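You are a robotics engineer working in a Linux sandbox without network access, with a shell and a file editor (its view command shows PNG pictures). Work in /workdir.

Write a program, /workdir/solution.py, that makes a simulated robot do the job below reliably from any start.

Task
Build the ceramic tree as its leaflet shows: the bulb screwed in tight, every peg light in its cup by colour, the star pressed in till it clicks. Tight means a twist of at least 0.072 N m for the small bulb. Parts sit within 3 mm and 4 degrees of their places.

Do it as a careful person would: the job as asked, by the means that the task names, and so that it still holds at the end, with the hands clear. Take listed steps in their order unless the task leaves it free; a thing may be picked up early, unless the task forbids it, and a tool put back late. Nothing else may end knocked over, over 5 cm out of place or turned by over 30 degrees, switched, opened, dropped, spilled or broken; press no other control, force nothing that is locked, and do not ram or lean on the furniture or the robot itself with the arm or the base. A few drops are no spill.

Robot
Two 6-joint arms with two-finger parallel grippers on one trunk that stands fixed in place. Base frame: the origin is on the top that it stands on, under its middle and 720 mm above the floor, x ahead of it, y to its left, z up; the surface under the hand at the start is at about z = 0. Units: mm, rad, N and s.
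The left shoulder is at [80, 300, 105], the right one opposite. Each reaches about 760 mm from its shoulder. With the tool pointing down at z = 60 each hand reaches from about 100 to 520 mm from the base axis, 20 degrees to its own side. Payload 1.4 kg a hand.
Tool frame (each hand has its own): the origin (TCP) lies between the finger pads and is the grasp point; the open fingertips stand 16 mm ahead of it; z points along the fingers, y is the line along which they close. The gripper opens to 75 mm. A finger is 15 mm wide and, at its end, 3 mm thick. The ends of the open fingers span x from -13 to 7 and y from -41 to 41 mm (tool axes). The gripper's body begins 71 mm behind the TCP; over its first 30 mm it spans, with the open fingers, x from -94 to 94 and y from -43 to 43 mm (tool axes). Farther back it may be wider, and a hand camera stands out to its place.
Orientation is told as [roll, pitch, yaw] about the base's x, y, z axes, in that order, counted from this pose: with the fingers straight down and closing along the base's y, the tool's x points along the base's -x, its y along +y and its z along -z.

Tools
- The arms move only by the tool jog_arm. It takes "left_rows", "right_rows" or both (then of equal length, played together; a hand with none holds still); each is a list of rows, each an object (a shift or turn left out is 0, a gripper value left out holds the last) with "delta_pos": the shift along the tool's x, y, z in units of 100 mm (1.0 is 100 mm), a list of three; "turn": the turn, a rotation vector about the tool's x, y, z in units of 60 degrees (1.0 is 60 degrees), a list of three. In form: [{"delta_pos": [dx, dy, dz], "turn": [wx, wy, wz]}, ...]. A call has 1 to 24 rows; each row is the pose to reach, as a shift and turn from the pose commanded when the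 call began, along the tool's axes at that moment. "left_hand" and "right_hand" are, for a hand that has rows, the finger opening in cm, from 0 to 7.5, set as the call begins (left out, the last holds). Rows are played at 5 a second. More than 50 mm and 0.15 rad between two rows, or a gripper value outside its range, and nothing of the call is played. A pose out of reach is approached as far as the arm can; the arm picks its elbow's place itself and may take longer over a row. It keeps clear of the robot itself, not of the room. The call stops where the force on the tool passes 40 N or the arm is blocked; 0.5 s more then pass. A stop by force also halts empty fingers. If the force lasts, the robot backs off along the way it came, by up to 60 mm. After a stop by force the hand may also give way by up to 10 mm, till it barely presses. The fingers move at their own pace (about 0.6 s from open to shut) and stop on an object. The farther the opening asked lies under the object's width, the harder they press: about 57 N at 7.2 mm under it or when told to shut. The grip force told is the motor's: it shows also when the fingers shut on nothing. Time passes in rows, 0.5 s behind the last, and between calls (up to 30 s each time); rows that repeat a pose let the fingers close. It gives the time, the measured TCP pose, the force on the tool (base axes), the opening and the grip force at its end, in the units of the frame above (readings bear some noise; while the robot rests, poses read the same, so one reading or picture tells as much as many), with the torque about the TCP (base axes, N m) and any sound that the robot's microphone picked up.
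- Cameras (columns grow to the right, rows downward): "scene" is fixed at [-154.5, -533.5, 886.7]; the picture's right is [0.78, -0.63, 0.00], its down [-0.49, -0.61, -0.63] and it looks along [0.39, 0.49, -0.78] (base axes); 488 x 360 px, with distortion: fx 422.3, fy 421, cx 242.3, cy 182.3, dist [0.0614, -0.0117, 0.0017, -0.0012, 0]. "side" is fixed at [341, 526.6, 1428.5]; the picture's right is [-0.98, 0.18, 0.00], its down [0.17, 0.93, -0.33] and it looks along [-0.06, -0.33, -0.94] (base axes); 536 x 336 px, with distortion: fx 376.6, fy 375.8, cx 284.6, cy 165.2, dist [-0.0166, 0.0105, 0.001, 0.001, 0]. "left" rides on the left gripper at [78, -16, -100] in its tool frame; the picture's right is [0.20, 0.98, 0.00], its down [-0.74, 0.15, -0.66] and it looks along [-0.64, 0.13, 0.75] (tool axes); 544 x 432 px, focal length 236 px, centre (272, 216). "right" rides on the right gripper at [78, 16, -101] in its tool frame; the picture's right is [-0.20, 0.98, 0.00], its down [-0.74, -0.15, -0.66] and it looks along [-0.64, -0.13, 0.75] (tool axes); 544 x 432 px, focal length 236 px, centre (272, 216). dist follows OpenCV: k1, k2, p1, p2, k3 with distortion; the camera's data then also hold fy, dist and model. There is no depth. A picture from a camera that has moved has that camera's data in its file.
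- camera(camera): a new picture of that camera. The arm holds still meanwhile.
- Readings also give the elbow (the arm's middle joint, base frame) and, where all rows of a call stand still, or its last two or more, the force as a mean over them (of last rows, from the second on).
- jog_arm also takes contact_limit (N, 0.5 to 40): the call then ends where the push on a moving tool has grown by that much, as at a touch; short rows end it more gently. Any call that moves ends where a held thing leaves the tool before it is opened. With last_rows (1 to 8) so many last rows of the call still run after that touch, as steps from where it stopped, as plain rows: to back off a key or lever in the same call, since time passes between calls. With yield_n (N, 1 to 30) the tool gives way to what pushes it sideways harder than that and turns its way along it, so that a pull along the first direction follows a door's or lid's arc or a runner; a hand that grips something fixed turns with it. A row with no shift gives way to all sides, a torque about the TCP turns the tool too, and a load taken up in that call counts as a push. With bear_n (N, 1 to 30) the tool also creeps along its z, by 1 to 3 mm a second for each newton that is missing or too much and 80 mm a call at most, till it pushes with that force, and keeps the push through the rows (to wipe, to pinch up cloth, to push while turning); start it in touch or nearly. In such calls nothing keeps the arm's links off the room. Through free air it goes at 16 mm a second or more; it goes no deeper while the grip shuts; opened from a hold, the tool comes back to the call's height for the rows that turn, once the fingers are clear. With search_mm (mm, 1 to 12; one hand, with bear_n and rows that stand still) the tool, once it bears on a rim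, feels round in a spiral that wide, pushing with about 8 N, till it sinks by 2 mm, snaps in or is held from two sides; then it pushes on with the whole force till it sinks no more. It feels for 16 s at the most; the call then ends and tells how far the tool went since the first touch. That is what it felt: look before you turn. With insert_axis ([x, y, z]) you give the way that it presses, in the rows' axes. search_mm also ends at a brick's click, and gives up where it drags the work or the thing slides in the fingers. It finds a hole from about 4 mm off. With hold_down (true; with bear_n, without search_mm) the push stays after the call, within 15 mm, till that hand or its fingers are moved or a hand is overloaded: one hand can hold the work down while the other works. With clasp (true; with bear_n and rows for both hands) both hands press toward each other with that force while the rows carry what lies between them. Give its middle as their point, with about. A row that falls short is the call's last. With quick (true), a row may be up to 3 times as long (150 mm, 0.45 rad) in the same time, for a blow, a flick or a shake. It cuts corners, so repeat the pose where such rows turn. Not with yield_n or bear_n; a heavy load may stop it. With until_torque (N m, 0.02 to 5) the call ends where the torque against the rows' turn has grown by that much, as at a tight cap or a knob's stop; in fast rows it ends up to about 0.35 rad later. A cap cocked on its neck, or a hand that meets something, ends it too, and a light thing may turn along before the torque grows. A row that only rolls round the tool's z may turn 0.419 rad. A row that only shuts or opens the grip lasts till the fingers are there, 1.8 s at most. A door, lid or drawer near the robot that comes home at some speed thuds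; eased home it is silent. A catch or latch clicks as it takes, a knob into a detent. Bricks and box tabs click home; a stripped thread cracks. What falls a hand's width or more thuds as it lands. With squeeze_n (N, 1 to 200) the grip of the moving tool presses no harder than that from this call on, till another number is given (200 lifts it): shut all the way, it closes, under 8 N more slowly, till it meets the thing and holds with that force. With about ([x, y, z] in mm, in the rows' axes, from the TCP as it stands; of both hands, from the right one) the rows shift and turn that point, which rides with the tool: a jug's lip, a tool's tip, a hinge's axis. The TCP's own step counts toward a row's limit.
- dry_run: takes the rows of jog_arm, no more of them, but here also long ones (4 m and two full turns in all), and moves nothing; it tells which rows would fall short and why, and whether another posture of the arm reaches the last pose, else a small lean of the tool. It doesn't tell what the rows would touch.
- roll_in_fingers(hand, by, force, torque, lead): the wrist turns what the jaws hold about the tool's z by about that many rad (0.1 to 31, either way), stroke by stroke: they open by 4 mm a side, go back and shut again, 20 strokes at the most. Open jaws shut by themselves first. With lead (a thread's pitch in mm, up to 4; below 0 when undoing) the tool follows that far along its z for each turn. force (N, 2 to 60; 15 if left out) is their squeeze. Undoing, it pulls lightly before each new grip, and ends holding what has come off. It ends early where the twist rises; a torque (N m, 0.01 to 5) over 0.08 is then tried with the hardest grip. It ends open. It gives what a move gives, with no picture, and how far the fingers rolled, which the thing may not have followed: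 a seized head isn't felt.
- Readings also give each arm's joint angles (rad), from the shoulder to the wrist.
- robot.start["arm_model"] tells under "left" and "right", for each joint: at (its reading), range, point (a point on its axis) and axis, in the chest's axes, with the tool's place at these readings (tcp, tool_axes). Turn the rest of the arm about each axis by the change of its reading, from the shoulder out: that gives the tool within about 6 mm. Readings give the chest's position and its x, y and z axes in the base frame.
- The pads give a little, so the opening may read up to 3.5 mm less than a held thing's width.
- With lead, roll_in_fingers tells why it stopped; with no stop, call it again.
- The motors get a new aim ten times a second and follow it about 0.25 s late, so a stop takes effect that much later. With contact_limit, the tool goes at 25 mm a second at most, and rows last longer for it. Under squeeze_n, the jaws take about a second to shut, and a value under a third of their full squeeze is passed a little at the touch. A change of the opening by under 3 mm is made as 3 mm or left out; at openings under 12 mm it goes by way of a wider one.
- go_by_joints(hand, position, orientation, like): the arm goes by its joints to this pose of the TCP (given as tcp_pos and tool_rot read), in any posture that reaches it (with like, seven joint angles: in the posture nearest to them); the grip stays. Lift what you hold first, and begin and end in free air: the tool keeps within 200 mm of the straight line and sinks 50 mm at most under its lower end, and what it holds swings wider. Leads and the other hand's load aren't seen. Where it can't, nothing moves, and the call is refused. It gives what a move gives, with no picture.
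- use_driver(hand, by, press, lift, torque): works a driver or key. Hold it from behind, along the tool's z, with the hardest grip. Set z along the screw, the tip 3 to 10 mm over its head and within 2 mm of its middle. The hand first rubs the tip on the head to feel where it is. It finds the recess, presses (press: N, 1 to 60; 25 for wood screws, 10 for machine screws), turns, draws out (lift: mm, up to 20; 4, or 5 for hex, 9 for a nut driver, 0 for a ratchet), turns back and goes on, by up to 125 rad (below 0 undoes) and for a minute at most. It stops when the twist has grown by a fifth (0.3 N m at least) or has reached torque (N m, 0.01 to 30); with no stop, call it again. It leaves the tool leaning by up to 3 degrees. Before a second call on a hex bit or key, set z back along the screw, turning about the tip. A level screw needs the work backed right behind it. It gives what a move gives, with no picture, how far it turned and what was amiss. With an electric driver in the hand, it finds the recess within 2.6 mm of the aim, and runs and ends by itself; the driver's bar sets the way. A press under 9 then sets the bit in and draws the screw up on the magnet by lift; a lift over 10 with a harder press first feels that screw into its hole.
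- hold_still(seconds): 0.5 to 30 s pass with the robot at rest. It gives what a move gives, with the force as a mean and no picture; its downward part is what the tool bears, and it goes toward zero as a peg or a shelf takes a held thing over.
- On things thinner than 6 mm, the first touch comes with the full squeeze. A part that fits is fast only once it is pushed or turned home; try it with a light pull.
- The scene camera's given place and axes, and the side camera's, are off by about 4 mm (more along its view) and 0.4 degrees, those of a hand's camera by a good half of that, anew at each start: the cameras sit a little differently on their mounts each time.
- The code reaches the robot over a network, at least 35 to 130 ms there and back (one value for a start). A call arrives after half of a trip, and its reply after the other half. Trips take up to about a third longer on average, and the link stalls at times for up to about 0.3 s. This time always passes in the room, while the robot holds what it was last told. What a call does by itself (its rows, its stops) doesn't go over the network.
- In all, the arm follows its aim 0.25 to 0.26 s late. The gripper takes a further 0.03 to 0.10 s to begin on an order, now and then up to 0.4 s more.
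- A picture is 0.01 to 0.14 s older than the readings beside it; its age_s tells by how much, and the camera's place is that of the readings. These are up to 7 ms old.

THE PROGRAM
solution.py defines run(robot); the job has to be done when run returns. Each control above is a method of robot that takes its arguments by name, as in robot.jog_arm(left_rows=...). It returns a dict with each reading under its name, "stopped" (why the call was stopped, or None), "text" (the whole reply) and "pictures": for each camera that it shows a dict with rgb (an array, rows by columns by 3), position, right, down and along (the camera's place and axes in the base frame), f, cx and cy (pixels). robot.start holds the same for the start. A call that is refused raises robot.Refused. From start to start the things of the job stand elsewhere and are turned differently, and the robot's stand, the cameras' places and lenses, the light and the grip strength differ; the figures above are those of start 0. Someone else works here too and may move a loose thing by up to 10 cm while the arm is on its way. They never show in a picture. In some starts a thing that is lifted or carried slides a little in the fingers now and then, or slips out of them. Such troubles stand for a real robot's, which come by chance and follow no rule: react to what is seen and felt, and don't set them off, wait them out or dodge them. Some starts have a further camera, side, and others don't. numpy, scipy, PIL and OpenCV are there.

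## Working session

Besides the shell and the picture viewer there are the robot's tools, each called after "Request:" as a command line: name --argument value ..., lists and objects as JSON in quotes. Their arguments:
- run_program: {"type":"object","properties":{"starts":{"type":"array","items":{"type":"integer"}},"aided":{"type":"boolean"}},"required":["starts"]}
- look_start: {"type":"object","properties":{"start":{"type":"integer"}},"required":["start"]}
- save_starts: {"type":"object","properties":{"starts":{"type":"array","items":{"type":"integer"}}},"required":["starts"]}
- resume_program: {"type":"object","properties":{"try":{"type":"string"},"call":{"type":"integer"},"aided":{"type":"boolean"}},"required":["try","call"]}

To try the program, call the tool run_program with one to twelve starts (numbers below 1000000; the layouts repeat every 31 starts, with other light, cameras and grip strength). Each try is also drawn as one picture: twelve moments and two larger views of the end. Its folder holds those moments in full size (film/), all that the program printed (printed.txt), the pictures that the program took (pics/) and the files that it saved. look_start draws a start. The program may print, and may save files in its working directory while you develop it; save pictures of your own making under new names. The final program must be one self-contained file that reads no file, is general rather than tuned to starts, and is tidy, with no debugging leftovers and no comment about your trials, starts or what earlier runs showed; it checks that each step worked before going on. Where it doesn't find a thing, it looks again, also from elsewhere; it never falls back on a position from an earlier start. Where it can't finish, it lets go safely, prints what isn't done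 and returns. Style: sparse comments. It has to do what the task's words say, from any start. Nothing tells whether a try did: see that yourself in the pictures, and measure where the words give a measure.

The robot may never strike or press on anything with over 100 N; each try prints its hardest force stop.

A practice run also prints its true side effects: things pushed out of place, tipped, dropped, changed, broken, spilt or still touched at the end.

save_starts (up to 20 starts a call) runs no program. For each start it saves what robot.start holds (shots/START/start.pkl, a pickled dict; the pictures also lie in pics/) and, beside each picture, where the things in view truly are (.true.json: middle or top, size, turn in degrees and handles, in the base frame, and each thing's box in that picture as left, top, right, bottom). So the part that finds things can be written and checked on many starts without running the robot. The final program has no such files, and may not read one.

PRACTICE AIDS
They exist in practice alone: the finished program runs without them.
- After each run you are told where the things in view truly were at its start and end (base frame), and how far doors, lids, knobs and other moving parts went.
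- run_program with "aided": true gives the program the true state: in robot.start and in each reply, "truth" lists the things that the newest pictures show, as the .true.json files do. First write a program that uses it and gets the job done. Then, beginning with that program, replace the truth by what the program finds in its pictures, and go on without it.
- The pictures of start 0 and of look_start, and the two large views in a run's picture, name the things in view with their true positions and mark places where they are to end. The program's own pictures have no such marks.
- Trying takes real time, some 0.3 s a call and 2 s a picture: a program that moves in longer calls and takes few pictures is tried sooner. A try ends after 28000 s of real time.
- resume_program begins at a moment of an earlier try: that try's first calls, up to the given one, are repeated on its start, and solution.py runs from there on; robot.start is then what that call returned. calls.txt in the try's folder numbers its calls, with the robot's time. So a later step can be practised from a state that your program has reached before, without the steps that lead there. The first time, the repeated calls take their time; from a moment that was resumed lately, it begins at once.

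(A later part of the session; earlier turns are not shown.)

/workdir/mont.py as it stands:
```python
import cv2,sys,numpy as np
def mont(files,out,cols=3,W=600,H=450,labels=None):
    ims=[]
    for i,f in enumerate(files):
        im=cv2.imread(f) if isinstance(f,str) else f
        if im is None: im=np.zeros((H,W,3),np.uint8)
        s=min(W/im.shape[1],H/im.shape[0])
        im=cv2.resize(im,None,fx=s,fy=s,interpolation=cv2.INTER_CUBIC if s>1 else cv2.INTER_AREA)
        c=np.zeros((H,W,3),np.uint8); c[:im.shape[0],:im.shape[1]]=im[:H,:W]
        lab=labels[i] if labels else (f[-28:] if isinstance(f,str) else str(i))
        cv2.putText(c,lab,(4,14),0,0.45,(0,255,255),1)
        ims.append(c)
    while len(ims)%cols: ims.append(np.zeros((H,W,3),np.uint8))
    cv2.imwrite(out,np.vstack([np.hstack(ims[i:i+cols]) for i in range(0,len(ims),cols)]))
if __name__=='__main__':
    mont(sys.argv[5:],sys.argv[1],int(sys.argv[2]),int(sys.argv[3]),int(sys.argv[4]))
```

```bash
cd /workdir; cat src/55_plan.py; sed -n 1,200p src/70_job.py
```

```text
# ---------------------------------------------------------------- planning

SPARE = 12.0  # how much wider than a part the fingers open
RANDOM = np.random.default_rng(0)


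def upright(pose):
    return pose[1][2, 2] > 0.7


def reachable(q):
    """How freely the joints can move there, with the elbow bent and the wrist kept off the base's axis."""
    wrist = chain(0, np.nan_to_num(q))[0][4]
    out = wrist[..., 0] * np.cos(q[..., 0]) + wrist[..., 1] * np.sin(q[..., 0])
    return np.where((out > 105) & (q[..., 1] > -0.8), np.minimum(leeway(q), 0.7 * (q[..., 2] - 0.5)), -1)


def grip_poses(room, shape, pose):
    """The tool's poses for all grips on a part at rest, and how far each had to be raised."""
    R = pose[1] @ GRIPS
    waist = pose[0] + shape.waist * pose[1][:, 2]
    lowest = pose[0][2] + shape.shoulder if upright(pose) else room.floor(waist) + 1.5
    tips = np.array(list(itertools.product((-6, 6), (-shape.width / 2 - 9, shape.width / 2 + 9), (16,)))) - PAD
    rise = np.maximum(lowest - waist[2] - (R[..., 2, :] @ tips.T).min(-1), 0)
    return (waist - R @ PAD + rise[..., None] * UP, R), rise


def pose_costs(room, arm, tools, opening, lift, margin=1.0):
    """How awkward each tool pose is, with the way straight up from it; inf where it won't do."""
    costs = np.full(tools[0].shape[:-1], np.inf)
    q = np.stack([arm.joints(shifted(tools, h * UP)) for h in (0, lift / 3, lift)])
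    free = reachable(q).min(0)
    ok = (free > 0.02 + 0.04 * margin) & (abs(q[2] - q[0]).max(-1) < 0.7)
    if ok.any():
        gaps = room.clearances(arm, q[:, ok], hand_spheres(opening, arm.sign)).min(0)
        crowded = np.where(gaps > 1.8 * margin - 1, (np.maximum(14 - gaps, 0) / 9) ** 2, np.inf).sum(-1)
        eye, stem = compose(tools, arm.mount)[0][ok], compose(tools, (PAD, np.eye(3)))[0][ok] - 12 * UP
        sight = np.linspace(eye, stem, 12, axis=1)[:, 1:9] + 10 * UP
        hidden = room.distances(sight, np.zeros(8), room.parts + room.furniture[:1]).min(-1) < 6
        costs[ok] = crowded + 2 * hidden + (np.maximum(0.25 - free[ok], 0) / 0.1) ** 2 + norm(q[0][ok][:, 4:], axis=1) ** 2 / 4
    return costs


def grip_costs(room, arm, shape, pose, lift):
    tools, rise = grip_poses(room, shape, pose)
    costs = pose_costs(room, arm, tools, shape.width + SPARE, lift)
    ok, waist = np.isfinite(costs), pose[0] + shape.waist * pose[1][:, 2]
    shut = hand_spheres(shape.narrowest, arm.sign)
    others = [thing for thing in room.parts + room.furniture if room.gap_at(waist, [thing]) > 0]
    caught = room.distances(tools[0][ok][:, None] + apply(tools[1][ok][:, None], shut[:, :3]), shut[:, 3], others)
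    costs[ok] += np.where(caught.min(-1) > 0.8, 0, np.inf)
    slant = np.arccos(np.clip(-tools[1][..., 2, 2], -1, 1))
    costs += slant ** 2 + (tools[1][..., 2, 1] / 0.2) ** 2 + np.where(rise < 5.5, rise / 4, np.inf)
    if isinstance(shape, Lamp):
        off_axis = np.arccos(abs(unit(GRIPS @ (arm.mount[0] - PAD))[..., 2]))
        costs += (off_axis < rad(20)) if upright(pose) else np.maximum(rad(35) - off_axis, 0) / rad(3)
    if isinstance(shape, Star):
        costs[abs(GRIPS[..., 1] @ shape.closing) < 0.99] = np.inf
    return costs


def folded(costs, shape):
    """Each arm's least cost among grips that the part's symmetry makes alike."""
    return costs.reshape(2, shape.turns, -1).min(1)


def open_spots(room, shape):
    """Free places in the open to lay a part down for a new grip."""
    spots = []
    for x, y in itertools.product(range(200, 451, 50), range(-440, 441, 40)):
        floors = {room.floor(p) for p in circle(shape.radius + 25, 0, 8, (x, y, 0))}
        foot = np.array([x, y, min(floors)], float)
        space = room.distances(foot[None] + 15 * UP, np.full(1, shape.radius + 35.0), room.parts + room.furniture).min()
        if len(floors) == 1 and space > 0 and room.off_tree(foot) > shape.radius + 50:
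            spots.append((norm(foot[:2] - [330, 0]) - 4 * space, foot))
    feet = []
    for _, foot in sorted(spots, key=lambda spot: spot[0]):
        if len(feet) < 3 and all(norm(foot - other) > 140 for other in feet):
            feet.append(foot)
    if isinstance(shape, (Tier, Bundle)):
        return [Seat(None, standing(foot, a)) for foot in feet for a in rad([0, 30])]
    return [Seat(None, lying(shape, foot + (STAR if shape is STAR_TIPS else shape).width / 2 * UP, a)) for foot in feet for a in rad(np.arange(0, 360, 60))]


def spare_seats(room, shape):
    return room.stores(shape) + open_spots(room, shape)


def next_move(room, parts, seats, noise):
    """The part's index and the arm, grip and seat of the easiest move; the seat may be a stop on the way.

    Where no grip will do, the index comes with None for the rest.
    """
    shape = parts[0].shape

    def tables(pose, seat):
        costs = np.array([grip_costs(room, arm, shape, pose, seat.lift if seat else HOVER) for arm in room.arms])
        return costs + noise * RANDOM.random((2, 1, costs.shape[2]))

    def moves(origins, targets):
        a, b = (np.array([folded(costs, shape) for costs in group]) for group in (origins, targets))
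        return a[:, None] + b

    picks = [tables(part.pose, part.seat) + part.snags for part in parts]
    places = [tables(seat.pose(), seat) for seat in seats]
    direct = moves(picks, places).min((2, 3))
    k, goal = min(zip(*linear_sum_assignment(np.minimum(direct, 40))), key=lambda pair: direct[pair])
    if direct[k, goal] > 12:
        count, seats = len(seats), seats + spare_seats(room, shape)
        places += [tables(seat.pose(), seat) for seat in seats[count:]]
        onward = dijkstra(moves(places, places).min((2, 3)) + 6, indices=goal if len(parts) > 1 else range(count), min_only=True)
        goal = np.argmin(moves([picks[k]], places)[0].min((1, 2)) + onward + 1e3 * np.isinf(onward))
    totals = picks[k].reshape(2, shape.turns, -1) + folded(places[goal], shape)[:, None]
    if not np.isfinite(totals.min()):
        return k, None, None, None
    side, *grip = np.unravel_index(totals.argmin(), picks[k].shape)
    return k, room.arms[side], tuple(grip), seats[goal]


def placing(room, arm, held, seat, noise=0):
    """The turn about its axis with which a held part is set down most easily, and its cost."""
    shape = held.shape
    turns = standing([0, 0, 0], np.arange(shape.turns) * 2 * np.pi / shape.turns)
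    tools = compose(compose(seat.pose(), turns), invert(held.pose))
    costs = pose_costs(room, arm, tools, max(shape.width, arm.width) + SPARE, seat.lift, 0)
    costs += noise * RANDOM.random(len(costs))
    if not upright(seat.pose()):
        costs += (tools[1][:, 2, 1] / 0.2) ** 2
    return (turns[0], turns[1][costs.argmin()]), costs.min()


def vantages(room, point, size):
    """An arm and up to two of its postures that show a spot from close above."""
    R = GRIPS[::2, VERTICAL - 6:VERTICAL + 7:2].reshape(-1, 3, 3)
    tools, options = (point - R @ [20, 0, 100 + size / 2], R), []
    for arm in room.arms:
        q, eyes = arm.joints(tools), compose(tools, arm.mount)[0]
        for k in np.flatnonzero(reachable(q) > 0.08):
            options.append((angle(unit(eyes[k] - point)) + 0.1 * norm(q[k] - arm.q), arm, q[k], eyes[k]))
    chosen = []
    for _, arm, q, eye in sorted(options, key=lambda option: option[0]):
        if len(chosen) < 2 and all(arm is first and norm(eye - other) > 70 for first, _, other in chosen):
            others = [thing for thing in room.fixed + room.parts if room.gap_at(point, [thing]) > 0]
            if room.gap_at(np.linspace(point, eye, 30)[2:], others) > 4 and room.clearances(arm, q, arm.spheres()).min() > 12:
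                chosen.append((arm, q, eye))
    return [(arm, q) for arm, q, _ in chosen]


def raised_postures(arm, q):
    p, R = arm.tool(q)
    straight = arm.joints((p + np.array([[30], [60], [110]]) * UP, R))
    leaned = q + np.array([[0.15], [0.3], [0.55]]) * [0, -1, 0, 0, 0, 0]
    levelled = leaned + np.array([[0.1], [0.2], [0.3]]) * [0, 0, -1, 1, 0, 0]
    return np.vstack([straight, leaned, levelled])


def route(room, arm, goal, margin=16.0):
    """The corners of a way in joint space that keeps clear of the room."""
    ends, hand = np.array([arm.q, goal]), arm.spheres()
    spots, end_gaps = arm.tool(ends)[0], room.clearances(arm, ends, hand)
    end_free = min(0.03, reachable(ends).min())

    def clear(a, b):
        q = np.vstack([a, spaced(arm.base, [a, b], 10)])
        away = norm(arm.tool(q)[0][:, None] - spots, axis=2)
        need = np.minimum((end_gaps - 2 + 0.15 * away[..., None]).min(1), margin)
        return reachable(q).min() >= end_free - 0.01 and (room.clearances(arm, q, hand) >= need).all()

    for count in (0, 40, 150):
        nodes = [ends] + [raised_postures(arm, q) for q in (*ends, ends.mean(0))] + [[mirrored(RAISED, arm)]]
        about = ends[0] + RANDOM.random((count, 1)) * (ends[1] - ends[0]) - [0, 0.3, 0, 0, 0, 0]
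        nodes = np.vstack(nodes + [about + RANDOM.normal(0, 0.35, (count, 6))])
        usable = reachable(nodes) > 0.03
        usable[usable] = room.clearances(arm, nodes[usable], hand).min(-1) > 3
        usable[:2] = True
        nodes = nodes[usable]
        lengths = norm((nodes[:, None] - nodes) * [3, 4, 3, 2, 2, 1], axis=2) + 0.7
        checked = {}
        for _ in range(150):
            before = dijkstra(lengths, indices=1, return_predecessors=True)[1]
            if before[0] < 0:
                break
            way = [0]
            while way[-1] != 1:
                way.append(before[way[-1]])
            for a, b in zip(way, way[1:]):
                if (a, b) not in checked:
                    checked[a, b] = clear(nodes[a], nodes[b])
                if not checked[a, b]:
                    lengths[a, b] = lengths[b, a] = np.inf
                    break
            else:
                return nodes[way[1:]]
    if margin > 8:
        return route(room, arm, goal, 8.0)
    raise Trouble(f'no clear way for the {arm.side} arm')


# ---------------------------------------------------------------- the job

# Postures of the left arm, high over its half of the table; the right arm mirrors them.
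OUTLOOKS = np.array([
    [-0.5, 0.3, 1.2, 1.4, -0.2, -1.2], [-0.1, 0.4, 1.5, 1.4, 0.8, -1.0], [0.6, -0.3, 1.8, 1.3, -0.1, -1.1],
    [0.8, 0.0, 2.0, 1.2, 0.5, -1.5], [0.3, -0.2, 2.2, 1.4, 0.9, -1.1], [-0.4, -0.3, 2.2, 0.4, 0.5, -1.6],
    [-0.5, -0.4, 2.0, 1.3, 0.5, -0.8], [0.8, -0.3, 2.0, 1.4, 0.0, 1.2], [0.1, -0.2, 1.8, 1.4, 0.3, 1.6],
    [-0.1, -0.1, 2.0, 1.2, -0.7, 1.6], [-0.5, 0.1, 1.9, 1.0, -1.0, 1.4]])
RAISED = np.array([0.0, 0.2, 1.3, 1.3, 0.0, 0.0])
PARKED = np.array([0.4, -0.4, 1.8, 1.3, 0.0, 0.0])


def mirrored(q, arm):
    return q * [arm.sign, 1, 1, 1, arm.sign, arm.sign]


def plan_points(step):
    return np.stack(np.meshgrid(np.arange(0, 640, step), np.arange(-680, 680, step), indexing='ij'), -1)


def rough_board(shape, views, sign):
    """The best overlap of a board's outline with the wood on one side of the table."""
    grid = plan_points(5.0)
    points = np.dstack([grid, np.full(grid.shape[:2], BOARD_TOP)])
    votes = np.zeros(grid.shape[:2], 'f4')
    for view in views:
        labels = view.colours(points)
        votes += (labels & WOOD > 0) * 1.0 - (labels & TABLE > 0)
    fit = cv2.boxFilter(np.sign(votes), -1, tuple((shape.half[1::-1] / 2.5).astype(int)), borderType=cv2.BORDER_CONSTANT)
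    best = np.where(sign * grid[..., 1] > 100, fit, -1).argmax()
    return Thing(shape, standing([*grid.reshape(-1, 2)[best], 0]))


class Job:
    def __init__(self, robot):
        self.robot, self.arms = robot, [Arm(robot, 'left'), Arm(robot, 'right')]
        self.room = self.calibration = None
        self.busy = self.target = None  # the arm that isn't parked, and the seat that it makes for
        self.failures = 0  # in a row

    # -------- looking

    def survey(self):
        views = []
        for arm in self.arms:
            arm.errors = ARM_USUAL
            arm.relax()
            arm.glide([mirrored(RAISED, arm)])
            for q in OUTLOOKS:
                arm.glide([mirrored(q, arm)])
                views.append(arm.look())
            arm.glide([mirrored(PARKED, arm)])
        boards = [rough_board(WORK_BOARD, views, 1), rough_board(PARTS_BOARD, views, -1)]
        self.calibration = Calibration(self.arms, boards)
        if self.calibration.learn(views, (50, 30, 14, 6, 3, 2)) < 0.75:
            raise Trouble('the boards were not found')
        self.calibration.fix_boards()
        self.room = Room(self.arms, boards)
        self.find_missing(views)
        for part in self.room.parts:
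            part.sure = True

    def find_missing(self, views):
        for shape in sorted(dict.fromkeys(PARTS), key=lambda shape: -shape.reach):
            find(self.room, shape, views)

    def look(self, arm):
        """A new picture; it refines the calibration and shows which loose parts have moved."""
        view = arm.look()
        self.calibration.learn([view], (3, 2))
        view.eye = arm.eye(view.state)
        if arm.held:
            self.measure_held(arm, view)
            return view
        for part in self.room.parts:
            if part.seat not in self.room.built:
                value = credit(self.room, part.shape, part.pose, [view], part)
                if value is not None:
                    part.lost = value < 0.3
        self.find_missing([view])
        return view

    def measure_held(self, arm, view):
        """Refines how the part lies in the fingers; it may have slid or swung between the pads."""
        shape, was = arm.held.shape, arm.held.pose
        if arm.width < shape.width - 6:
            raise Trouble(f'the {shape.name} is not in the fingers')
        if not self.room.in_sight(view.eye[0], compose(arm.pose(), was)[0] + 5 * UP):
            return
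        view = view.from_tool()

        def refined(pose, shift, swing, reaches):
            return fit(shape, pose, [view], carry(pose[0] - PAD) @ np.diag([shift, 0.6, shift, 0.015, swing, 0.015]), reaches)

        def merit(pose):
            hits, count = agreement(shape, pose, view, 0.7)
            return likeness(shape, pose, view)[0] + hits / max(count, 60)

        slid = [(PAD + [x, 0, z] + spin(1, a) @ (was[0] - PAD), spin(1, a) @ was[1])
                for x in range(-6, 7, 3) for z in range(-6, 10, 3) for a in rad([-50, -25, 0, 25, 50])]
        slid = [was] + sorted(slid, key=lambda pose: -likeness(shape, pose, view)[0])[:4]
        moved = max((refined(pose, 2.5, 0.2, (9, 5, 3, 2)) for pose in slid),
                    key=lambda pose: merit(pose) - 0.01 * norm(gap(pose, was) * [1, 1, 1, 12, 12, 12]))
        kept = refined(was, 0.8, 0.03, (5, 3, 2))
        arm.held.pose = moved if merit(moved) > max(merit(kept) + 0.2, 1) else kept

    def locate(self, host, view):
        """Where a picture shows a seat's host to be. What stands on a tier moves with it."""
        tier = host in self.room.parts
        pose = fit(host.shape, host.pose, [view], np.diag([1, 1, 0.7, 0.004, 0.004, 0.03 if tier else 0.003]), (5, 3, 2))
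        if agreement(host.shape, pose, view)[0] < 25:
            return host.pose
        if tier:
            host.pose = pose
            for part in self.room.parts:
                if part.seat and part.seat.host is host:
                    part.pose = part.seat.pose()
        return pose

    def loose(self, shape):
        return [part for part in self.room.known(shape) if part.seat not in self.room.built]

    def tour(self, point=None):
        """Pictures from the outlooks that are clear and, if a point is given, face it."""
        if self.busy:
            yield self.look(self.busy)
        for arm in sorted(self.arms, key=lambda arm: arm is not self.busy):
            for q in mirrored(OUTLOOKS, arm):
                eye, axes = arm.eye((q,))
                facing = point is None or angle(unit(point - eye), axes[:, 2]) < 0.7 and norm(point - eye) < 420
                if facing and self.room.clearances(arm, q, arm.spheres()).min() > 15:
                    self.travel(arm, q)
                    yield self.look(arm)

    def search(self, shape):
        """Looks over the table till a missing part of this shape shows."""
        views, known = [], len(self.room.known(shape))
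        for view in self.tour():
            views.append(view)
            if len(self.room.known(shape)) > known:
                return
        self.room.mirages.clear()
        find(self.room, shape, views)
        if len(self.room.known(shape)) <= known:
            raise Trouble(f'a {shape.name} is not to be seen')

    def examine(self, part):
        """Looks at a newly found part from close above, to be sure of it and of how it lies."""
        shape, point, views = part.shape, part.point(part.shape.middle), []

        def nearby():
            return [other for other in self.room.known(shape)
                    if not other.sure and norm(other.point(shape.middle) - point) < 40 + shape.radius]

        for arm, q in vantages(self.room, point, shape.radius):
            self.travel(arm, q)
            views.append(self.look(arm))
        for other in nearby():
            other.lost = True
        find(self.room, shape, views)
        if not nearby():
            self.room.mirages.append(point)
        for other in nearby():
            other.sure = True

    def inspect(self):
        """Looks the tree over; a light that doesn't show in its cup counts as lost."""
        views = list(self.tour(self.room.stand.point(100)))
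        for part in self.room.parts:
            if part.seat in self.room.built and isinstance(part.seat.host.shape, Tier):
                value = credit(self.room, part.shape, part.pose, views, part)
                part.lost = value is not None and value < 0.3

    # -------- moving

    def travel(self, arm, goal):
        if self.busy not in (None, arm):
            self.park()
        self.busy = arm
        for corner in route(self.room, arm, goal):
            arm.glide([corner], 25 if arm.held else 35)

    def park(self):
        if self.busy:
            self.travel(self.busy, mirrored(PARKED, self.busy))
            self.busy = None

    def reach(self, arm, part, grip, form=lambda part: part):
        """Brings the open fingers round a part, or round what form makes of it."""
        shape = part.shape

        def tool():
            return tuple(poses[grip] for poses in grip_poses(self.room, form(part).shape, form(part).pose)[0])

        planned = tool()
        part.snags[self.arms.index(arm)] += 4 * ((GRIPS * GRIPS[grip]).sum((2, 3)) > 2.85)
        arm.grip(form(part).shape.width + SPARE)
        self.travel(arm, arm.joints(shifted(planned, HOVER * UP)))
        view = self.look(arm)
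        if not part.lost:
```

```bash
cd /workdir; sed -n 200,546p src/70_job.py
```

```text
        if not part.lost:
            part.pose = fit(shape, part.pose, [view], doubt_about(shape, part.pose, 1.0, 0.5, 0.02, 0.05), (7, 4, 2))
        if part.lost or norm(gap(tool(), planned) * [1, 1, 1, 20, 20, 20]) > 6:
            raise Trouble(f'the {shape.name} has moved')
        arm.slide(shifted(tool(), 12 * UP))
        arm.settle(shifted(tool(), 12 * UP), PAD, 1.5)
        arm.settle(tool(), PAD, 0.55)
        if norm(arm.miss(tool(), PAD)[:3]) > 3:
            raise Trouble(f'the fingers did not get round the {shape.name}')

    def grasp(self, arm, part, widest=0):
        shape, hold = part.shape, compose(invert(arm.pose()), part.pose)
        arm.grip(0, shape.squeeze, 8)
        if not shape.width - 5 < arm.width < max(shape.width, widest) + 4:
            part.lost = True
            raise Trouble(f'the fingers missed the {shape.name}')
        self.room.parts.remove(part)
        part.snags[:] = 0
        off_middle = (hold[0] + shape.waist * hold[1][:, 2])[1]
        arm.held, part.pose, part.seat = part, shifted(hold, -off_middle * EY), None

    def release(self, arm):
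        part, arm.held = arm.held, None
        part.pose = compose(arm.pose(), part.pose)
        self.room.parts.append(part)
        arm.grip(max(part.shape.width, arm.width) + SPARE, part.shape.squeeze, 6)
        arm.slide(shifted(arm.pose(), HOVER * UP))
        return part

    def take(self, arm, part, grip, form=lambda part: part):
        lift = part.seat.lift if part.seat else HOVER
        self.reach(arm, part, grip, form)
        self.grasp(arm, part, form(part).shape.width)
        arm.slide(shifted(arm.pose(), lift * UP), 6)
        self.look(arm)

    def fetch(self, part):
        """Lifts a lying lamp that no square grip reaches into the open, held any way round."""
        def form(part):
            middle = part.point(part.shape.height / 2)
            return Thing(Bundle(part.shape), standing([*middle[:2], self.room.floor(middle)]))

        bundle = form(part)
        bundle.snags = part.snags
        _, arm, grip, seat = next_move(self.room, [bundle], open_spots(self.room, bundle.shape), min(self.failures, 3))
        if not arm:
            raise Trouble(f'the {part.shape.name} is out of reach')
        self.reach(arm, part, grip, form)
        bundle.pose = compose(invert(arm.pose()), form(part).pose)
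        self.grasp(arm, part, bundle.shape.width)
        with contextlib.suppress(Trouble):
            arm.slide(shifted(arm.pose(), HOVER * UP), 6)
            goal = compose(compose(seat.pose(), placing(self.room, arm, bundle, seat)[0]), invert(bundle.pose))
            self.travel(arm, arm.joints(shifted(goal, HOVER * UP)))
            arm.slide(shifted(goal, 4 * UP), 5)
            arm.settle(goal, PAD, 0.8)
        if arm.pose()[0][2] < 50:
            self.release(arm).lost = True
            self.look(arm)

    def aside(self, arm):
        seats = spare_seats(self.room, arm.held.shape)
        return min(seats, key=lambda seat: placing(self.room, arm, arm.held, seat)[1], default=self.target)

    def put(self, arm, seat):
        """Sets the held part into a seat or, if it is held too awkwardly for that, aside."""
        part = arm.held
        if np.isinf(placing(self.room, arm, part, seat)[1]):
            seat = self.aside(arm)
        turn, cost = placing(self.room, arm, part, seat, min(self.failures, 3))
        if np.isinf(cost):
            raise Trouble(f'the {part.shape.name} cannot be set down as it is held')
        place, above = seat.pose(), seat.depth + 3
        aim_off = 0.45 * min(self.failures, 3) * heading(2.4 * self.failures)

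        def tool(height):
            return shifted(compose(compose(place, turn), invert(part.pose)), height * UP + aim_off)

        self.travel(arm, arm.joints(tool(seat.lift)))
        for _ in range(4):
            view = self.look(arm)
            if seat.host and not isinstance(part.shape, Tier):
                place = compose(self.locate(seat.host, view), seat.place)
            miss = arm.miss(tool(above), part.pose[0])
            if norm(miss[3:]) > 0.12 and np.isinf(pose_costs(self.room, arm, tuple(a[None] for a in tool(0)), arm.width + 8, HOVER, 0)):
                raise Trouble(f'the {part.shape.name} has turned in the fingers')
            if norm(miss[:3]) > 3:
                arm.slide(tool(above + 1), 5)
            arm.settle(tool(above), part.pose[0], 0.35 if norm(miss[:3]) <= 3 else 0.9)
            if norm(miss[:3]) <= 3:
                break
        self.lower(arm, seat, tool)
        self.check(arm, self.release(arm), seat)

    def lower(self, arm, seat, tool):
        """Down in short stages, each trued up; a part that stalls on the rim is lifted off again."""
        shape, foot = arm.held.shape, arm.held.pose[0]
        arm.sounds = ''
        if seat.host:
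            for height in (seat.depth - 1, seat.depth - 4.5):
                arm.settle(tool(height), foot, 0.35, 5)
            if arm.miss(tool(seat.depth), foot)[2] < 1.5:
                arm.slide(tool(seat.depth + 14))
                raise Trouble(f'the {shape.name} did not go in')
        if isinstance(shape, Tier):
            arm.settle(tool(3), foot, 0.4, 5)
        arm.settle(tool(0), foot, 0.5, 3)
        if shape is STAR and seat in self.room.built and not self.press(arm):
            arm.slide(tool(seat.depth + 14))
            raise Trouble('the star did not click')

    def press(self, arm):
        """Pushes down, harder and harder, till a catch is heard to take."""
        def clicked():
            return 'snap' in arm.sounds or 'click' in arm.sounds

        with contextlib.suppress(Trouble):
            for force in range(6, 40, 3):
                if not clicked():
                    arm.bear(force)
            arm.bear(0)
        return clicked()

    def check(self, arm, part, seat):
        """Sees whether a part that was let go sits in its seat; if not, it counts as loose."""
        shape = part.shape
        part.seat = seat if seat.host else None
        view = self.look(arm)
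        if not seat.host:
            return
        tier = isinstance(shape, Tier)
        place = seat.pose() if tier else compose(self.locate(seat.host, view), seat.place)
        doubt = np.diag([1.5, 1.5, 1.5, 0.02, 0.02, 0.06] if tier else [0.7, 0.7, 3, 0.04, 0.04, 0.05])
        pose = fit(shape, place, [view], doubt, (9, 5, 3, 2))
        self.off = off = gap(pose, place)
        self.value = value = credit(self.room, shape, pose, [view], part)
        gone = value is not None and value < 0.4
        part.pose = pose if tier else seat.pose()
        clicked = shape is STAR and seat in self.room.built
        if not clicked and (gone or norm(off[:3]) > (3.5 if tier else 5.5) or norm(off[3:5]) > rad(3 if tier else 10)):
            part.pose, part.seat, part.lost = pose, None, gone
            raise Trouble(f'the {shape.name} does not sit right')

    def recover(self, trouble):
        """Gets the hand free after a step that went wrong."""
        self.failures += 1
        arm = self.busy
        if not arm:
            return
        if arm.held and arm.width < arm.held.shape.width - 6:
            arm.held = None
        with contextlib.suppress(Trouble):
            if not arm.held and arm.reply[f'{arm.side}_finger_force'] > 2:
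                arm.grip(min(max(arm.width, 12) + SPARE, 75))
            if self.room.clearances(arm, arm.q, arm.spheres()).min() < 8:
                arm.slide(shifted(arm.pose(), 25 * UP))

    def holding(self):
        return self.busy and self.busy.held

    def withdraw(self):
        """Sets down what is still held and takes the hands away."""
        for _ in range(3):
            try:
                if self.holding():
                    self.put(self.busy, self.aside(self.busy))
                return self.park()
            except Trouble as trouble:
                self.recover(trouble)
        if self.holding():
            self.release(self.busy)

    # -------- building

    def pick(self, shape, parts, seats):
        """Takes up the part that is the easiest to bring to one of the seats, or does what has to come first."""
        def form(part):
            return Thing(STAR_TIPS, part.pose) if shape is STAR and not upright(part.pose) else part

        doubtful = [part for part in parts if not part.sure]
        if not parts:
            return self.search(shape)
        if doubtful:
            return self.examine(doubtful[0])
        k, arm, grip, self.target = next_move(self.room, [form(part) for part in parts], seats, min(self.failures, 3))
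        if isinstance(shape, Lamp) and not upright(parts[k].pose) and (not arm or parts[k].snags.max() > 10):
            return self.fetch(parts[k])
        if not arm:
            parts[k].sure = False
            raise Trouble(f'no grip brings the {shape.name} to its place')
        self.take(arm, parts[k], grip, form)

    def transfer(self, shape, parts, seats):
        """One try at bringing one of the parts, or the one that is held, nearer to one of the seats."""
        try:
            if not self.holding():
                self.pick(shape, parts, seats)
            if self.holding():
                stuck = not self.target or self.failures % 5 == 4
                self.put(self.busy, self.aside(self.busy) if stuck else self.target)
                self.failures = 0
        except Trouble as trouble:
            self.recover(trouble)

    def install(self, shape, seats):
        """Fills the seats with parts of one shape."""
        self.room.built.update(dict.fromkeys(seats, shape))
        self.failures = 0
        for _ in range(16 + 6 * len(seats)):
            if not self.room.empty_seats(shape):
                return
            if self.failures < 10:
                self.transfer(shape, self.loose(shape), self.room.empty_seats(shape))
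        self.withdraw()
        raise Trouble(f'the {shape.name} could not be brought to its place')

    def make_room(self):
        """Takes away the parts that the large tier would cover or touch."""
        def too_near(part):
            middle = part.point(part.shape.height / 2)
            return not (part.seat or part.lost) and self.room.off_tree(middle) < (25 if part.shape.height > 60 else 15)

        for _ in range(16):
            near = self.holding() or next((part for part in self.room.parts if part.shape is not LARGE and too_near(part)), None)
            if not near:
                return
            self.transfer(near.shape, [near], spare_seats(self.room, near.shape))
        raise Trouble('there is no room for the tree')

    def straighten(self, tier):
        """Brings a seated tier to the tree's axis and the leaflet's bearing."""
        for _ in range(3):
            seat, off = tier.seat, gap(tier.seat.pose(), tier.pose)
            if norm(off[:2]) < 1.8 and abs(off[5]) < rad(1.8):
                return
            costs = np.array([grip_costs(self.room, arm, tier.shape, tier.pose, HOVER) for arm in self.arms])
            if np.isinf(costs.min()):
                return
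            side, *grip = np.unravel_index(costs.argmin(), costs.shape)
            arm, self.target = self.arms[side], seat
            self.reach(arm, tier, tuple(grip))
            self.grasp(arm, tier)
            self.look(arm)
            goal = compose(seat.pose(), invert(tier.pose))
            arm.slide(shifted(goal, 2 * UP), 2)
            arm.settle(shifted(goal, 2 * UP), tier.pose[0], 0.35)
            arm.settle(goal, tier.pose[0], 0.5, 2)
            self.check(arm, self.release(arm), seat)

    def stroke(self, arm, bulb, turns, squeeze):
        """Turns the bulb once through the given grips and returns the twists that the wrist met."""
        tools = bulb.point(BULB.waist) - turns @ PAD, turns
        path, twists = arm.joints(tools), []
        arm.settle((tools[0][0], turns[0]), PAD, 0.6)
        arm.grip(0, squeeze, 8)
        if arm.width < BULB.width - 6:
            bulb.seat, bulb.lost = None, True
            raise Trouble('the bulb is not in its socket')
        for half in np.array_split(path[1:], 2):
            arm.glide(half, 40, False, 2)
            twists.append(STIFFNESS[5] * (half[-1] - arm.q)[5])
        arm.grip(BULB.width + SPARE)
        arm.glide(path[::-1], 42, False)
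        view, stand = self.look(arm), self.room.stand
        seen = self.locate(stand, view)
        stand.pose = shifted(stand.pose, (seen[0] - stand.pose[0]) * [0.5, 0.5, 0])
        guess = compose(seen, standing([0, 0, bulb.pose[0][2] - stand.pose[0][2]]))
        foot = fit(BULB, guess, [view], np.diag([0.2, 0.2, 2, 0.005, 0.005, 0.005]), (5, 3, 2))[0]
        bulb.pose = shifted(stand.pose, np.clip((foot - seen[0])[2], BULB_HOME - 1, BULB_LOOSE + 2) * UP)
        return twists

    def tighten(self, bulb):
        """Screws the bulb down, till the fingers slip on it with well over the twist that is asked."""
        costs = np.array([grip_costs(self.room, arm, BULB, bulb.pose, HOVER)[:, VERTICAL] for arm in self.arms])
        for steps in (18, 12, 6):
            sums = sum(np.roll(costs, k, 1) for k in range(steps + 1))
            if np.isfinite(sums.min()):
                break
        else:
            raise Trouble('there is no room to turn the bulb')
        side, first = np.unravel_index(sums.argmin(), sums.shape)
        arm, stand, squeeze, idle = self.arms[side], self.room.stand, 6, [0.07]
        self.reach(arm, bulb, (first, VERTICAL))
        turns = stand.pose[1] @ GRIPS[first - np.arange(steps + 1), VERTICAL]
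        for count in range(1, 260 // steps):
            twists = self.stroke(arm, bulb, turns, squeeze)
            proud = bulb.pose[0][2] - stand.pose[0][2] - BULB_HOME
            self.screwed(proud, twists, squeeze)
            if proud > 2:
                idle += twists
            elif squeeze > 6 and min(twists) - np.median(idle) > 1.5 * TIGHT:
                return arm.slide(shifted(arm.pose(), HOVER * UP))
            if proud < 2 or count * steps > 130:
                squeeze = min(squeeze + (6 if squeeze == 6 else 3), 21)
        raise Trouble('the bulb is not tight')

    def screwed(self, proud, twists, squeeze):
        print(f'   screw #{_n(self)} {proud:.1f} {twists[0]:.2f} {twists[1]:.2f} {squeeze}')

    def screw_in(self, socket):
        self.install(BULB, [socket])
        self.tighten(self.room.filling(socket))

    def stack(self, shape, seat):
        self.install(shape, [seat])
        self.straighten(self.room.filling(seat))

    def insist(self, step, *details):
        for _ in range(2):
            try:
                return step(*details)
            except Trouble as trouble:
                self.recover(trouble)
        step(*details)

    def build(self):
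        self.insist(self.survey)
        stand, lights = self.room.stand, []
        self.insist(self.screw_in, Seat(stand, standing([0, 0, BULB_LOOSE]), 5))
        self.make_room()
        for shape, height, turn, pegs in LEAFLET:
            over_bulb = BULB_HOME + BULB.height + 14 - height
            seat = Seat(stand, standing([0, 0, height], rad(turn)), COLLAR, max(HOVER, over_bulb))
            self.insist(self.stack, shape, seat)
            tier = self.room.filling(seat)
            cups = [Seat(tier, standing(cup - PEG_STEM * UP), PEG_STEM) for cup in shape.cups]
            for peg in dict.fromkeys(pegs):
                lights.append((peg, [cup for cup, wanted in zip(cups, pegs) if wanted is peg]))
                with contextlib.suppress(Trouble):
                    self.install(*lights[-1])
            self.insist(self.stack, shape, seat)
        self.install(STAR, [Seat(tier, standing([0, 0, SMALL.height - STAR_STEM]), STAR_STEM)])
        self.insist(self.inspect)
        for peg, cups in lights:
            self.install(peg, cups)


def run(robot):
    job = Job(robot)
    try:
        job.build()
    except Trouble as trouble:
        fitted = [shape for seat, shape in job.room.built.items() if job.room.filling(seat)] if job.room else []
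        left = [shape.name for shape in dict.fromkeys(PARTS) if fitted.count(shape) < PARTS.count(shape)]
        print(f'The tree is not finished: {trouble}. Not in place: {", ".join(left) or "nothing else"}.')
    with contextlib.suppress(Trouble):
        job.withdraw()
```

```bash
cd /workdir; cat mk.sh xd.py xk.py tail.py; cat sim.py; cat t26.py; cat ed.py; ls runs | tail -30
```

```text
#!/bin/sh
cd /workdir; cat src/*.py "$@" > solution.py; python3 -m py_compile solution.py && wc -l solution.py
def _n(j): return j.robot.count()
_print=print;_said=[]
def print(*a,**k):
    s=' '.join(str(x) for x in a)
    if k.get('file') or any(w in s for w in('not finished','calls ')): _print(s[:200],**k)
    elif any(w in s for w in('TROUBLE','FETCH','SEARCH','thud','crack')) and len(_said)<9: _said.append(s);_print(s[:75])
    if not globals().get('__name__')=='old':
        with open('trace.txt','a') as f: f.write(s+'\n')
    else: _print(s)
def _desc(p):
    c=p.point(p.shape.height/2);a=p.pose[1][:,2];t=np.degrees(angle(a))
    return f"{p.shape.name[:3]}{p.shape.name.split()[-1][:1]}({c[0]:.0f},{c[1]:.0f},{c[2]:.0f}"+(' S' if p.seat else f" T{t:.0f}")+')'
def _tw(t): return '['+' '.join(f'{x:.1f}' for x in t[:3])+'|'+' '.join(f'{x:.1f}' for x in np.degrees(t[3:]))+']'
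def _wrap(cls,name,before=None,after=None):
    f=getattr(cls,name)
    def g(s,*a,**k):
        c=before(s,*a,**k) if before else None
        r=f(s,*a,**k)
        if after: after(s,c,r,*a,**k)
        return r
    setattr(cls,name,g)
_wrap(Job,'survey',after=lambda s,c,r:print('survey',_n(s),len(s.room.parts),' '.join(_desc(p) for p in s.room.parts)))
_wrap(Job,'take',before=lambda s,arm,part,grip,*a:print(f'#{_n(s)} TAKE',arm.side,_desc(part),'az',grip[0]*10,'tilt',grip[1]*7.5-90),
      after=lambda s,c,r,arm,*a:print('   width',arm.width))
_wrap(Job,'measure_held',before=lambda s,arm,v:arm.held.pose,
      after=lambda s,c,r,arm,v:print(f'   #{_n(s)} held',_tw(carry(PAD-c[0])@gap(arm.held.pose,c)),agreement(arm.held.shape,arm.held.pose,v.from_tool(),.7)))
_wrap(Job,'locate',before=lambda s,host,v:host.pose,after=lambda s,c,r,host,v:print('   host',_tw(gap(r,c)),agreement(host.shape,r,v,.7),round(np.degrees(yaw_of(r[1])),1)))
_wrap(Job,'put',before=lambda s,arm,seat:print(f'#{_n(s)} PUT',arm.side,seat.pose()[0].round(),'built' if seat in s.room.built else 'relay'))
_wrap(Job,'lower',before=lambda s,arm,seat,tool:print(f'   #{_n(s)} above',_tw(arm.miss(tool(seat.depth+3),arm.held.pose[0]))),
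      after=lambda s,c,r,arm,seat,tool:print(f'   #{_n(s)} down',_tw(arm.miss(tool(0),arm.held.pose[0])),arm.reply[arm.side+'_wrist_force']))
_wrap(Job,'check',after=lambda s,c,r,arm,part,seat:print(f'   #{_n(s)} check',_tw(s.off),s.value) if seat.host else 0)
_wrap(Job,'recover',before=lambda s,t:print(f'#{_n(s)} TROUBLE',t,*((_tw(s.off),s.value) if 'sit right' in str(t) else ())))
_wrap(Job,'straighten',before=lambda s,t:print(f'#{_n(s)} STRAIGHT',_tw(gap(t.seat.pose(),t.pose))))
_wrap(Arm,'bear',after=lambda s,c,r,f:print('   bear',f,s.pose()[0].round(1),s.reply[s.side+'_wrist_force']))
_wrap(Job,'fetch',before=lambda s,p:print(f'#{_n(s)} FETCH',_desc(p)))
_wrap(Job,'inspect',after=lambda s,c,r:print(f'#{_n(s)} inspected',[_desc(p) for p in s.room.parts if p.lost]))
_wrap(Job,'search',before=lambda s,shape:print(f'#{_n(s)} SEARCH',shape.name))
def _note(s,c,r,reply):
    for k in reply:
        if 'sound' in k or 'hear' in k: print('   SOUND',s.robot.count(),reply[k])
_wrap(Arm,'note',after=_note)
_wrap(Job,'examine',before=lambda s,p:print(f'#{_n(s)} EXAMINE',_desc(p)),after=lambda s,c,r,p:print('   found',[_desc(x) for x in s.room.known(p.shape) if not x.seat]))
def _state(j):
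    def th(t): return t and (t.shape.name,t.pose,'built' if t.seat in j.room.built else 'store' if t.seat else None,t.lost)
    A=[dict({k:copy.deepcopy(v) for k,v in a.__dict__.items() if k not in('robot','reply','held')},held=th(a.held)) for a in j.arms]
    c=j.calibration
    return copy.deepcopy(dict(arms=A,values=c.values,information=c.information,guesses=c.guesses,parts=[th(p) for p in j.room.parts],busy=j.busy and j.busy.side))
def _restore(robot,S):
    def th(t):
        if not t: return None
        p=Thing([s for s in PARTS if s.name==t[0]][0],t[1]);p.kind=t[2];p.lost=t[3];p.sure=True;return p
    init=Arm.__init__;todo=list(S['arms'])
    def make(a,robot,side): a.__dict__.update(todo.pop(0));a.robot=robot;a.held=th(a.held);a.reply=robot.start
    Arm.__init__=make;j=Job(robot);Arm.__init__=init
    B=[Thing(WORK_BOARD,S['guesses'][0]),Thing(PARTS_BOARD,S['guesses'][1])];c=j.calibration=Calibration(j.arms,B);c.information=S['information'];c.adopt(S['values'],[])
    j.room=Room(j.arms,B);j.room.parts=[th(t) for t in S['parts']];j.busy=next((a for a in j.arms if a.side==S['busy']),None)
    for p in j.room.parts:
        if p.kind=='store': p.seat=min(j.room.racks+list(j.room.holders.values()),key=lambda s:norm(s.pose()[0]-p.pose[0]))
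    fill=Room.filling
    def filling(room,seat):
        for p in room.parts:
            if getattr(p,'kind',0)=='built' and p.seat is None and norm(p.pose[0]-seat.pose()[0])<9 and seat in room.built and p.shape is j.wanted: p.seat=seat;p.kind=None
        return fill(room,seat)
    Room.filling=filling;j.survey=lambda:None
    inst=j.install
    def install(shape,seats): j.wanted=shape;inst(shape,seats)
    j.install=install
    return j
CK={}
for _m in('take','put','tighten'): _wrap(Job,_m,before=lambda s,*a:CK.__setitem__(_n(s),_state(s)))
import pickle, time, traceback, copy
np.set_printoptions(precision=2, suppress=True, linewidth=200)
class Rec:
    offset = 0
    def count(s): return len(s.log) + s.offset
    def __init__(s, r): s.r = r; s.start = r.start; s.Refused = r.Refused; s.log = []
    def __getattr__(s, n):
        def f(**k):
            try: o = getattr(s.r, n)(**k)
            except s.Refused as e: s.log.append((n, k, str(e))); raise
            c = dict(o)
            if c.get('pictures'): c['pictures'] = {h: dict(p, rgb=cv2.imencode('.png', p['rgb'])[1]) for h, p in c['pictures'].items()}
            s.log.append((n, k, c)); return o
        return f
_run = run
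def run(robot):
    if type(robot).__name__ == 'Replay': return _run(robot)
    r = Rec(robot)
    try: _run(r)
    except Exception: traceback.print_exc(file=__import__('sys').stdout)
    finally:
        print('calls', len(r.log), 'pics', sum(l[0] == 'camera' for l in r.log), 'cpu', round(time.process_time()))
        pickle.dump(globals().get('CK'), open('ckpt.pkl', 'wb'))
        pickle.dump(dict(start=r.start, log=r.log), open('rec.pkl', 'wb'))
"""Plans the whole job on saved states with a perfect robot and perfect sight."""
import dev
from dev import *
G=dev.__dict__
exec(open('xk.py').read().split('CK={}')[0],G)
LOG=[];J=[None]
def glide(a,corners,*x,**k):
    for q in corners: assert np.isfinite(q).all()
    a.q=a.aim=np.array(corners[-1]);a.play=0*a.play
def settle(a,goal,*x,**k):
    q=a.joints(goal)
    if leeway(q)<0: raise Trouble('settle out of range')
    glide(a,[q])
def grip(a,o,*x,**k):
    a.width=o;a.reply={a.side+'_finger_force':0}
    if o==0:
        c=compose(a.pose(),(PAD,np.eye(3)))[0];a.width=min(J[0].room.parts,key=lambda p:norm(p.point(p.shape.waist)-c)).shape.width-1
Arm.glide,Arm.settle,Arm.grip=glide,settle,grip
def look(j,arm):
    for p in j.room.parts: p.lost=False;p.sure=True
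Job.look=look;Job.locate=lambda j,h,v:h.pose;Job.press=lambda j,a:True;Job.screwed=lambda *a:0
G['fit']=lambda s,g,*a:g;G['right_way']=lambda s,p,*a:p;G['credit']=lambda *a:None
def stroke(j,arm,bulb,turns,sq):
    bulb.pose=shifted(j.room.stand.pose,BULB_HOME*UP);return [.3,.3]
Job.stroke=stroke
def wrapm(name,before):
    f=getattr(Job,name)
    def g(s,*a,**k): LOG.append(before(s,*a));return f(s,*a,**k)
    setattr(Job,name,g)
wrapm('recover',lambda s,t:f'!!{t}!!');wrapm('fetch',lambda s,p:f'FETCH{describe(p)}')
def _take(s,a,p,g,*x):
    c=grip_costs(s.room,a,p.shape,p.pose,30)[g];return f"{a.side[0]}{p.shape.name[:3]}{c:.0f}"+(describe(p) if c>12 else '')
wrapm('take',_take);wrapm('put',lambda s,a,seat:f">{placing(s.room,a,a.held,seat)[1]:.0f}"+('' if seat in s.room.built else 'RELAY'))
def load(n):
    d,S=pickle.load(open(f'states/{n}.pkl','rb'));j=G['_restore'](Replay(d),S);J[0]=j;LOG.clear()
    for a in j.arms: a.q=a.aim=mirrored(PARKED,a)
    return j
if __name__=='__main__':
    for n in sys.argv[1:]:
        j=load(n);t0=time.time()
        try: j.build();j.withdraw();r='ok'
        except Trouble as t: r=f'FAIL {t}'
        out=[]
        for x in LOG:
            if x not in out[-2:] or x[0] not in '!F': out.append(x)
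        print(n,r,f'{time.time()-t0:.0f}s',' '.join(out).replace(' >','>'),flush=True)
from dev import *
import os,copy
def truth_of(d):
    T={}
    for n,k,o in Replay(d).log[:52]:
        for t in (o.get('truth') or []) if not isinstance(o,str) else []:
            if t['name'] in NAMES: T[t['name'],tuple(t['centre'])]=t
    return list(T.values())
import dev
for d in sys.argv[1:]:
    t0=time.time();j=Job(Replay(d));n=int(d.split('start')[1])
    arms,V,C=calibrated(d);C.fix_boards();j.arms=arms;j.calibration=C;j.room=Room(arms,C.boards);j.find_missing(V[:22])
    dev.truths=lambda n:truth_of(d);compare(j.room,n)
    for o in truth_of(d):
        if o['tilt']>30:
            p=min(j.room.parts,key=lambda p:norm(p.point(p.shape.height/2)-o['centre']));a=p.pose[1][:,2]
            print('   ',describe(p),round(np.degrees(wrap(np.arctan2(a[1],a[0])-rad(o['yaw'])))),end='')
    print()
    exec(open('xk.py').read().split('CK={}')[0]);os.makedirs('states',exist_ok=True);pickle.dump((d,_state(j)),open(f'states/{n}.pkl','wb'))
def sub(f,*pairs):
    f='/workdir/'+f;s=open(f).read()
    for a,b in pairs:
        assert a in s,(f,a)
        s=s.replace(a,b)
    open(f,'w').write(s)
def between(f,a,b,new):
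    f='/workdir/'+f;s=open(f).read();i=s.index(a);j=s.index(b,i) if b else len(s);open(f,'w').write(s[:i]+new+s[j:])
012_start7
013_start3
014_start3
015_start3
016_start11
016_start26
016_start3
016_start9
017_start31
017_start32
017_start33
017_start36
017_start37
017_start39
017_start41
017_start43
017_start46
017_start47
017_start48
017_start49
018_start11
018_start26
018_start31
018_start36
018_start47
018_start48
018_start49
018_start9
019_start3
019_start9
```

```bash
cd /workdir; cat t37.py; cat dev.py | head -90
```

```text
from dev import *
import types
bad=[]
for d in sorted(glob.glob('runs/018_*/held.pkl')):
    first=None
    for l in pickle.load(open(d,'rb')):
        if sys.argv[1] not in l['name']: continue
        v,sh=heldview(l);a=v.arm;a.held=Thing(sh,l['was']);a.pose=lambda:standing([0,0,0])
        if sh is BULB and first is not None and l['call']-last<20: a.held.pose=first
        was=a.held.pose
        j=types.SimpleNamespace(room=types.SimpleNamespace(in_sight=lambda *a:True));Job.measure_held(j,a,v);first=a.held.pose;last=l['call']
        t=carry(PAD-was[0])@gap(a.held.pose,was);vt=v.from_tool()
        print(d[14:-9],l['call'],sh.name,t[:3].round(1),np.degrees(t[3:]).round(1),round(likeness(sh,a.held.pose,vt)[0],2),agreement(sh,a.held.pose,vt,.7))
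        bad.append(overlay(vt,[(sh,a.held.pose)],2,2,(PAD,60)));cv2.putText(bad[-1],d[14:-9]+' '+str(l['call']),(3,14),0,.5,(0,255,255))
bad=bad[:42];bad+=[bad[0]*0]*(-len(bad)%7);cv2.imwrite('v/a.png',np.vstack([np.hstack(bad[i:i+7]) for i in range(0,len(bad),7)]))
import glob,pickle,time,json,sys
exec(''.join(open(f).read() for f in sorted(glob.glob('/workdir/src/*.py'))))
from mont import mont
np.set_printoptions(precision=3,suppress=True,linewidth=200)
def campose(pic): return np.array(pic['position'],float),Rotation.from_matrix(np.array([pic['right'],pic['down'],pic['along']]).T).as_matrix()
def toolpose(r,h): return np.array(r[h+'_tcp_pos'],float),Rotation.from_euler('xyz',r[h+'_tool_rot']).as_matrix()@DOWNWARD
PAL={WOOD:(60,110,150),TABLE:(150,130,90),DARK:(50,50,50),PALE:(255,255,255),GREEN:(0,160,0),RED:(0,0,255),ORANGE:(0,128,255),YELLOW:(0,255,255),BLUE:(255,0,0)}
def labimg(v):
    o=np.zeros(v.labels.shape+(3,),'u1');o[:]=(255,0,255)
    for b,c in PAL.items(): o[v.labels&b>0]=c
    return o
def overlay(v,items,sc=2,reach=2,box=None):
    im=cv2.resize(v.rgb[...,::-1].clip(0,255).astype('u1'),None,fx=sc,fy=sc,interpolation=cv2.INTER_CUBIC)
    def dot(u,c,r=12):
        if abs(u).max()<900: cv2.circle(im,tuple(int(a) for a in ((u+.5)*sc-.5)*16),r,c,-1,cv2.LINE_AA,4)
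    for sh,pose in items:
        E=sh.edges(v,pose)
        for u in v.project(pose[0]+E[:,:3]@pose[1].T): dot(u,(255,0,255))
        for p in v.match(E,pose,reach): dot(p[3:5]*v.f+v.centre,(255,255,0),14)
    if box is not None:
        c,r=box; u=((v.project(np.array(c,float))+.5)*sc).astype(int); r=int(r*sc)
        im=cv2.copyMakeBorder(im,r,r,r,r,cv2.BORDER_CONSTANT); u=np.clip(u,0,[im.shape[1]-2*r,im.shape[0]-2*r]); im=im[u[1]:u[1]+2*r,u[0]:u[0]+2*r]
    return im
class End(BaseException): pass
class Replay:
    replay=True
    class Refused(Exception): pass
    def count(s): return s.i
    def __init__(s,d,stop=None):
        D=pickle.load(open(d+'/rec.pkl','rb'));s.start=D['start'];s.log=D['log'];s.i=0;s.stop=stop
    def __getattr__(s,n):
        def f(**k):
            if s.i>=len(s.log) or s.i==s.stop: raise End('end of log')
            m,kk,o=s.log[s.i]
            if m!=n: raise End(f'diverged at {s.i}: {n} vs {m}')
            s.i+=1
            if isinstance(o,str): raise s.Refused(o)
            o=dict(o)
            if o.get('pictures'): o['pictures']={h:dict(p,rgb=cv2.imdecode(p['rgb'],1)) for h,p in o['pictures'].items()}
            return o
        return f
def logviews(d):
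    """Rebuilds arms and views from a recorded run."""
    R=Replay(d);arms={h:Arm(R,h) for h in('left','right')};V=[]
    for i,(n,k,o) in enumerate(R.log):
        if isinstance(o,str): continue
        if n=='camera':
            if k['camera'] in arms:
                R.i=i;v=arms[k['camera']].look();v.call=i+1;V.append(v)
            continue
        if n=='dry_run': continue
        for h,a in arms.items():
            if n=='go_by_joints' and k['hand']==h: a.aim=inverse(a.base,(np.array(k['position']),Rotation.from_euler('xyz',k['orientation']).as_matrix()@DOWNWARD))
            elif n=='jog_arm' and h+'_rows' in k:
                r=k[h+'_rows'][-1];a.aim=inverse(a.base,compose(forward(a.base,a.aim),(np.array(r['delta_pos'])*100,rot(np.array(r['turn'])*rad(60)))))
            elif k.get('hand')!=h: continue
            a.note(o)
    return list(arms.values()),V
def calibrated(d,n=22):
    arms,V=logviews(d);B=[rough_board(WORK_BOARD,V[:n],1),rough_board(PARTS_BOARD,V[:n],-1)];C=Calibration(arms,B);C.learn(V[:n],(50,30,14,6,3,2))
    return arms,V,C
NAMES={'large tree tier':LARGE,'medium tree tier':MEDIUM,'small tree tier':SMALL,'small bulb':BULB,'red peg light':RED_PEG,'blue peg light':BLUE_PEG,'yellow peg light':YELLOW_PEG,'orange peg light':ORANGE_PEG}
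def truths(n):
    T={}
    for f in glob.glob(f'/workdir/shots/{n}/pics/*.true.json'):
        for o in json.load(open(f))['things']: T[o['name'],tuple(o['centre'])]=o
    return list(T.values())
def nominal(wx=355,wy=245,pb=(375,-340,0)):
    R=Replay('/workdir/runs/012_start3');arms=[Arm(R,h) for h in('left','right')]
    for a in arms: a.q=mirrored(PARKED,a)
    return arms,Room(arms,[Thing(WORK_BOARD,standing([wx,wy,0])),Thing(PARTS_BOARD,standing([pb[0],pb[1],0],pb[2]))])
def showc(c): return ''.join('.' if not np.isfinite(x) else str(int(x)) if x<10 else '#' for x in c)
NAMES['yellow star']=STAR
def describe(p):
    c=p.point(p.shape.height/2);a=p.pose[1][:,2];t=np.degrees(angle(a))
    return f"{p.shape.name[:3]}{p.shape.name.split()[-1][:1]}({c[0]:.0f},{c[1]:.0f},{c[2]:.1f}"+(' S' if p.seat else f" T{t:.0f} y{np.degrees(np.arctan2(a[1],a[0]) if t>30 else yaw_of(p.pose[1])):.0f}")+')'
def compare(room,n):
    T=[o for o in truths(n) if o['name'] in NAMES];D=[]
    for o in T:
        P=[p for p in room.parts if p.shape is NAMES[o['name']]]
        if not P: print('  MISSING',o['name'],o['centre']);continue
        p=min(P,key=lambda p:norm(p.point(p.shape.height/2)-o['centre']));D.append((o,p,p.point(p.shape.height/2)-o['centre']))
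    A=np.array([[[1,0,-o['centre'][1]],[0,1,o['centre'][0]]] for o,_,_ in D],float);d=np.array([x[2][:2] for x in D]);ok=norm(d-np.median(d,0),axis=1)<12
    x=np.linalg.lstsq(A[ok].reshape(-1,3),d[ok].ravel(),rcond=None)[0];worst=0
    for (o,p,e),a in zip(D,A):
        e=e-np.r_[a@x,0];t=np.degrees(angle(p.pose[1][:,2]))-o['tilt']
        y=np.degrees(wrap(yaw_of(p.pose[1])-x[2]-rad(o['yaw']),2*np.pi/p.shape.turns)) if isinstance(p.shape,Tier) else 0
        if norm(e)>(2.5 if p.shape is not STAR else 4) or abs(t)>7 or abs(y)>2: print('  OFF',o['name'],o['centre'],o['tilt'],e.round(1),round(t),round(y,1))
        else: worst=max(worst,norm(e))
    print('start',n,'found',len(room.parts),'of 18; frame',(x*[1,1,1e3]).round(1),'worst',round(worst,1))
```

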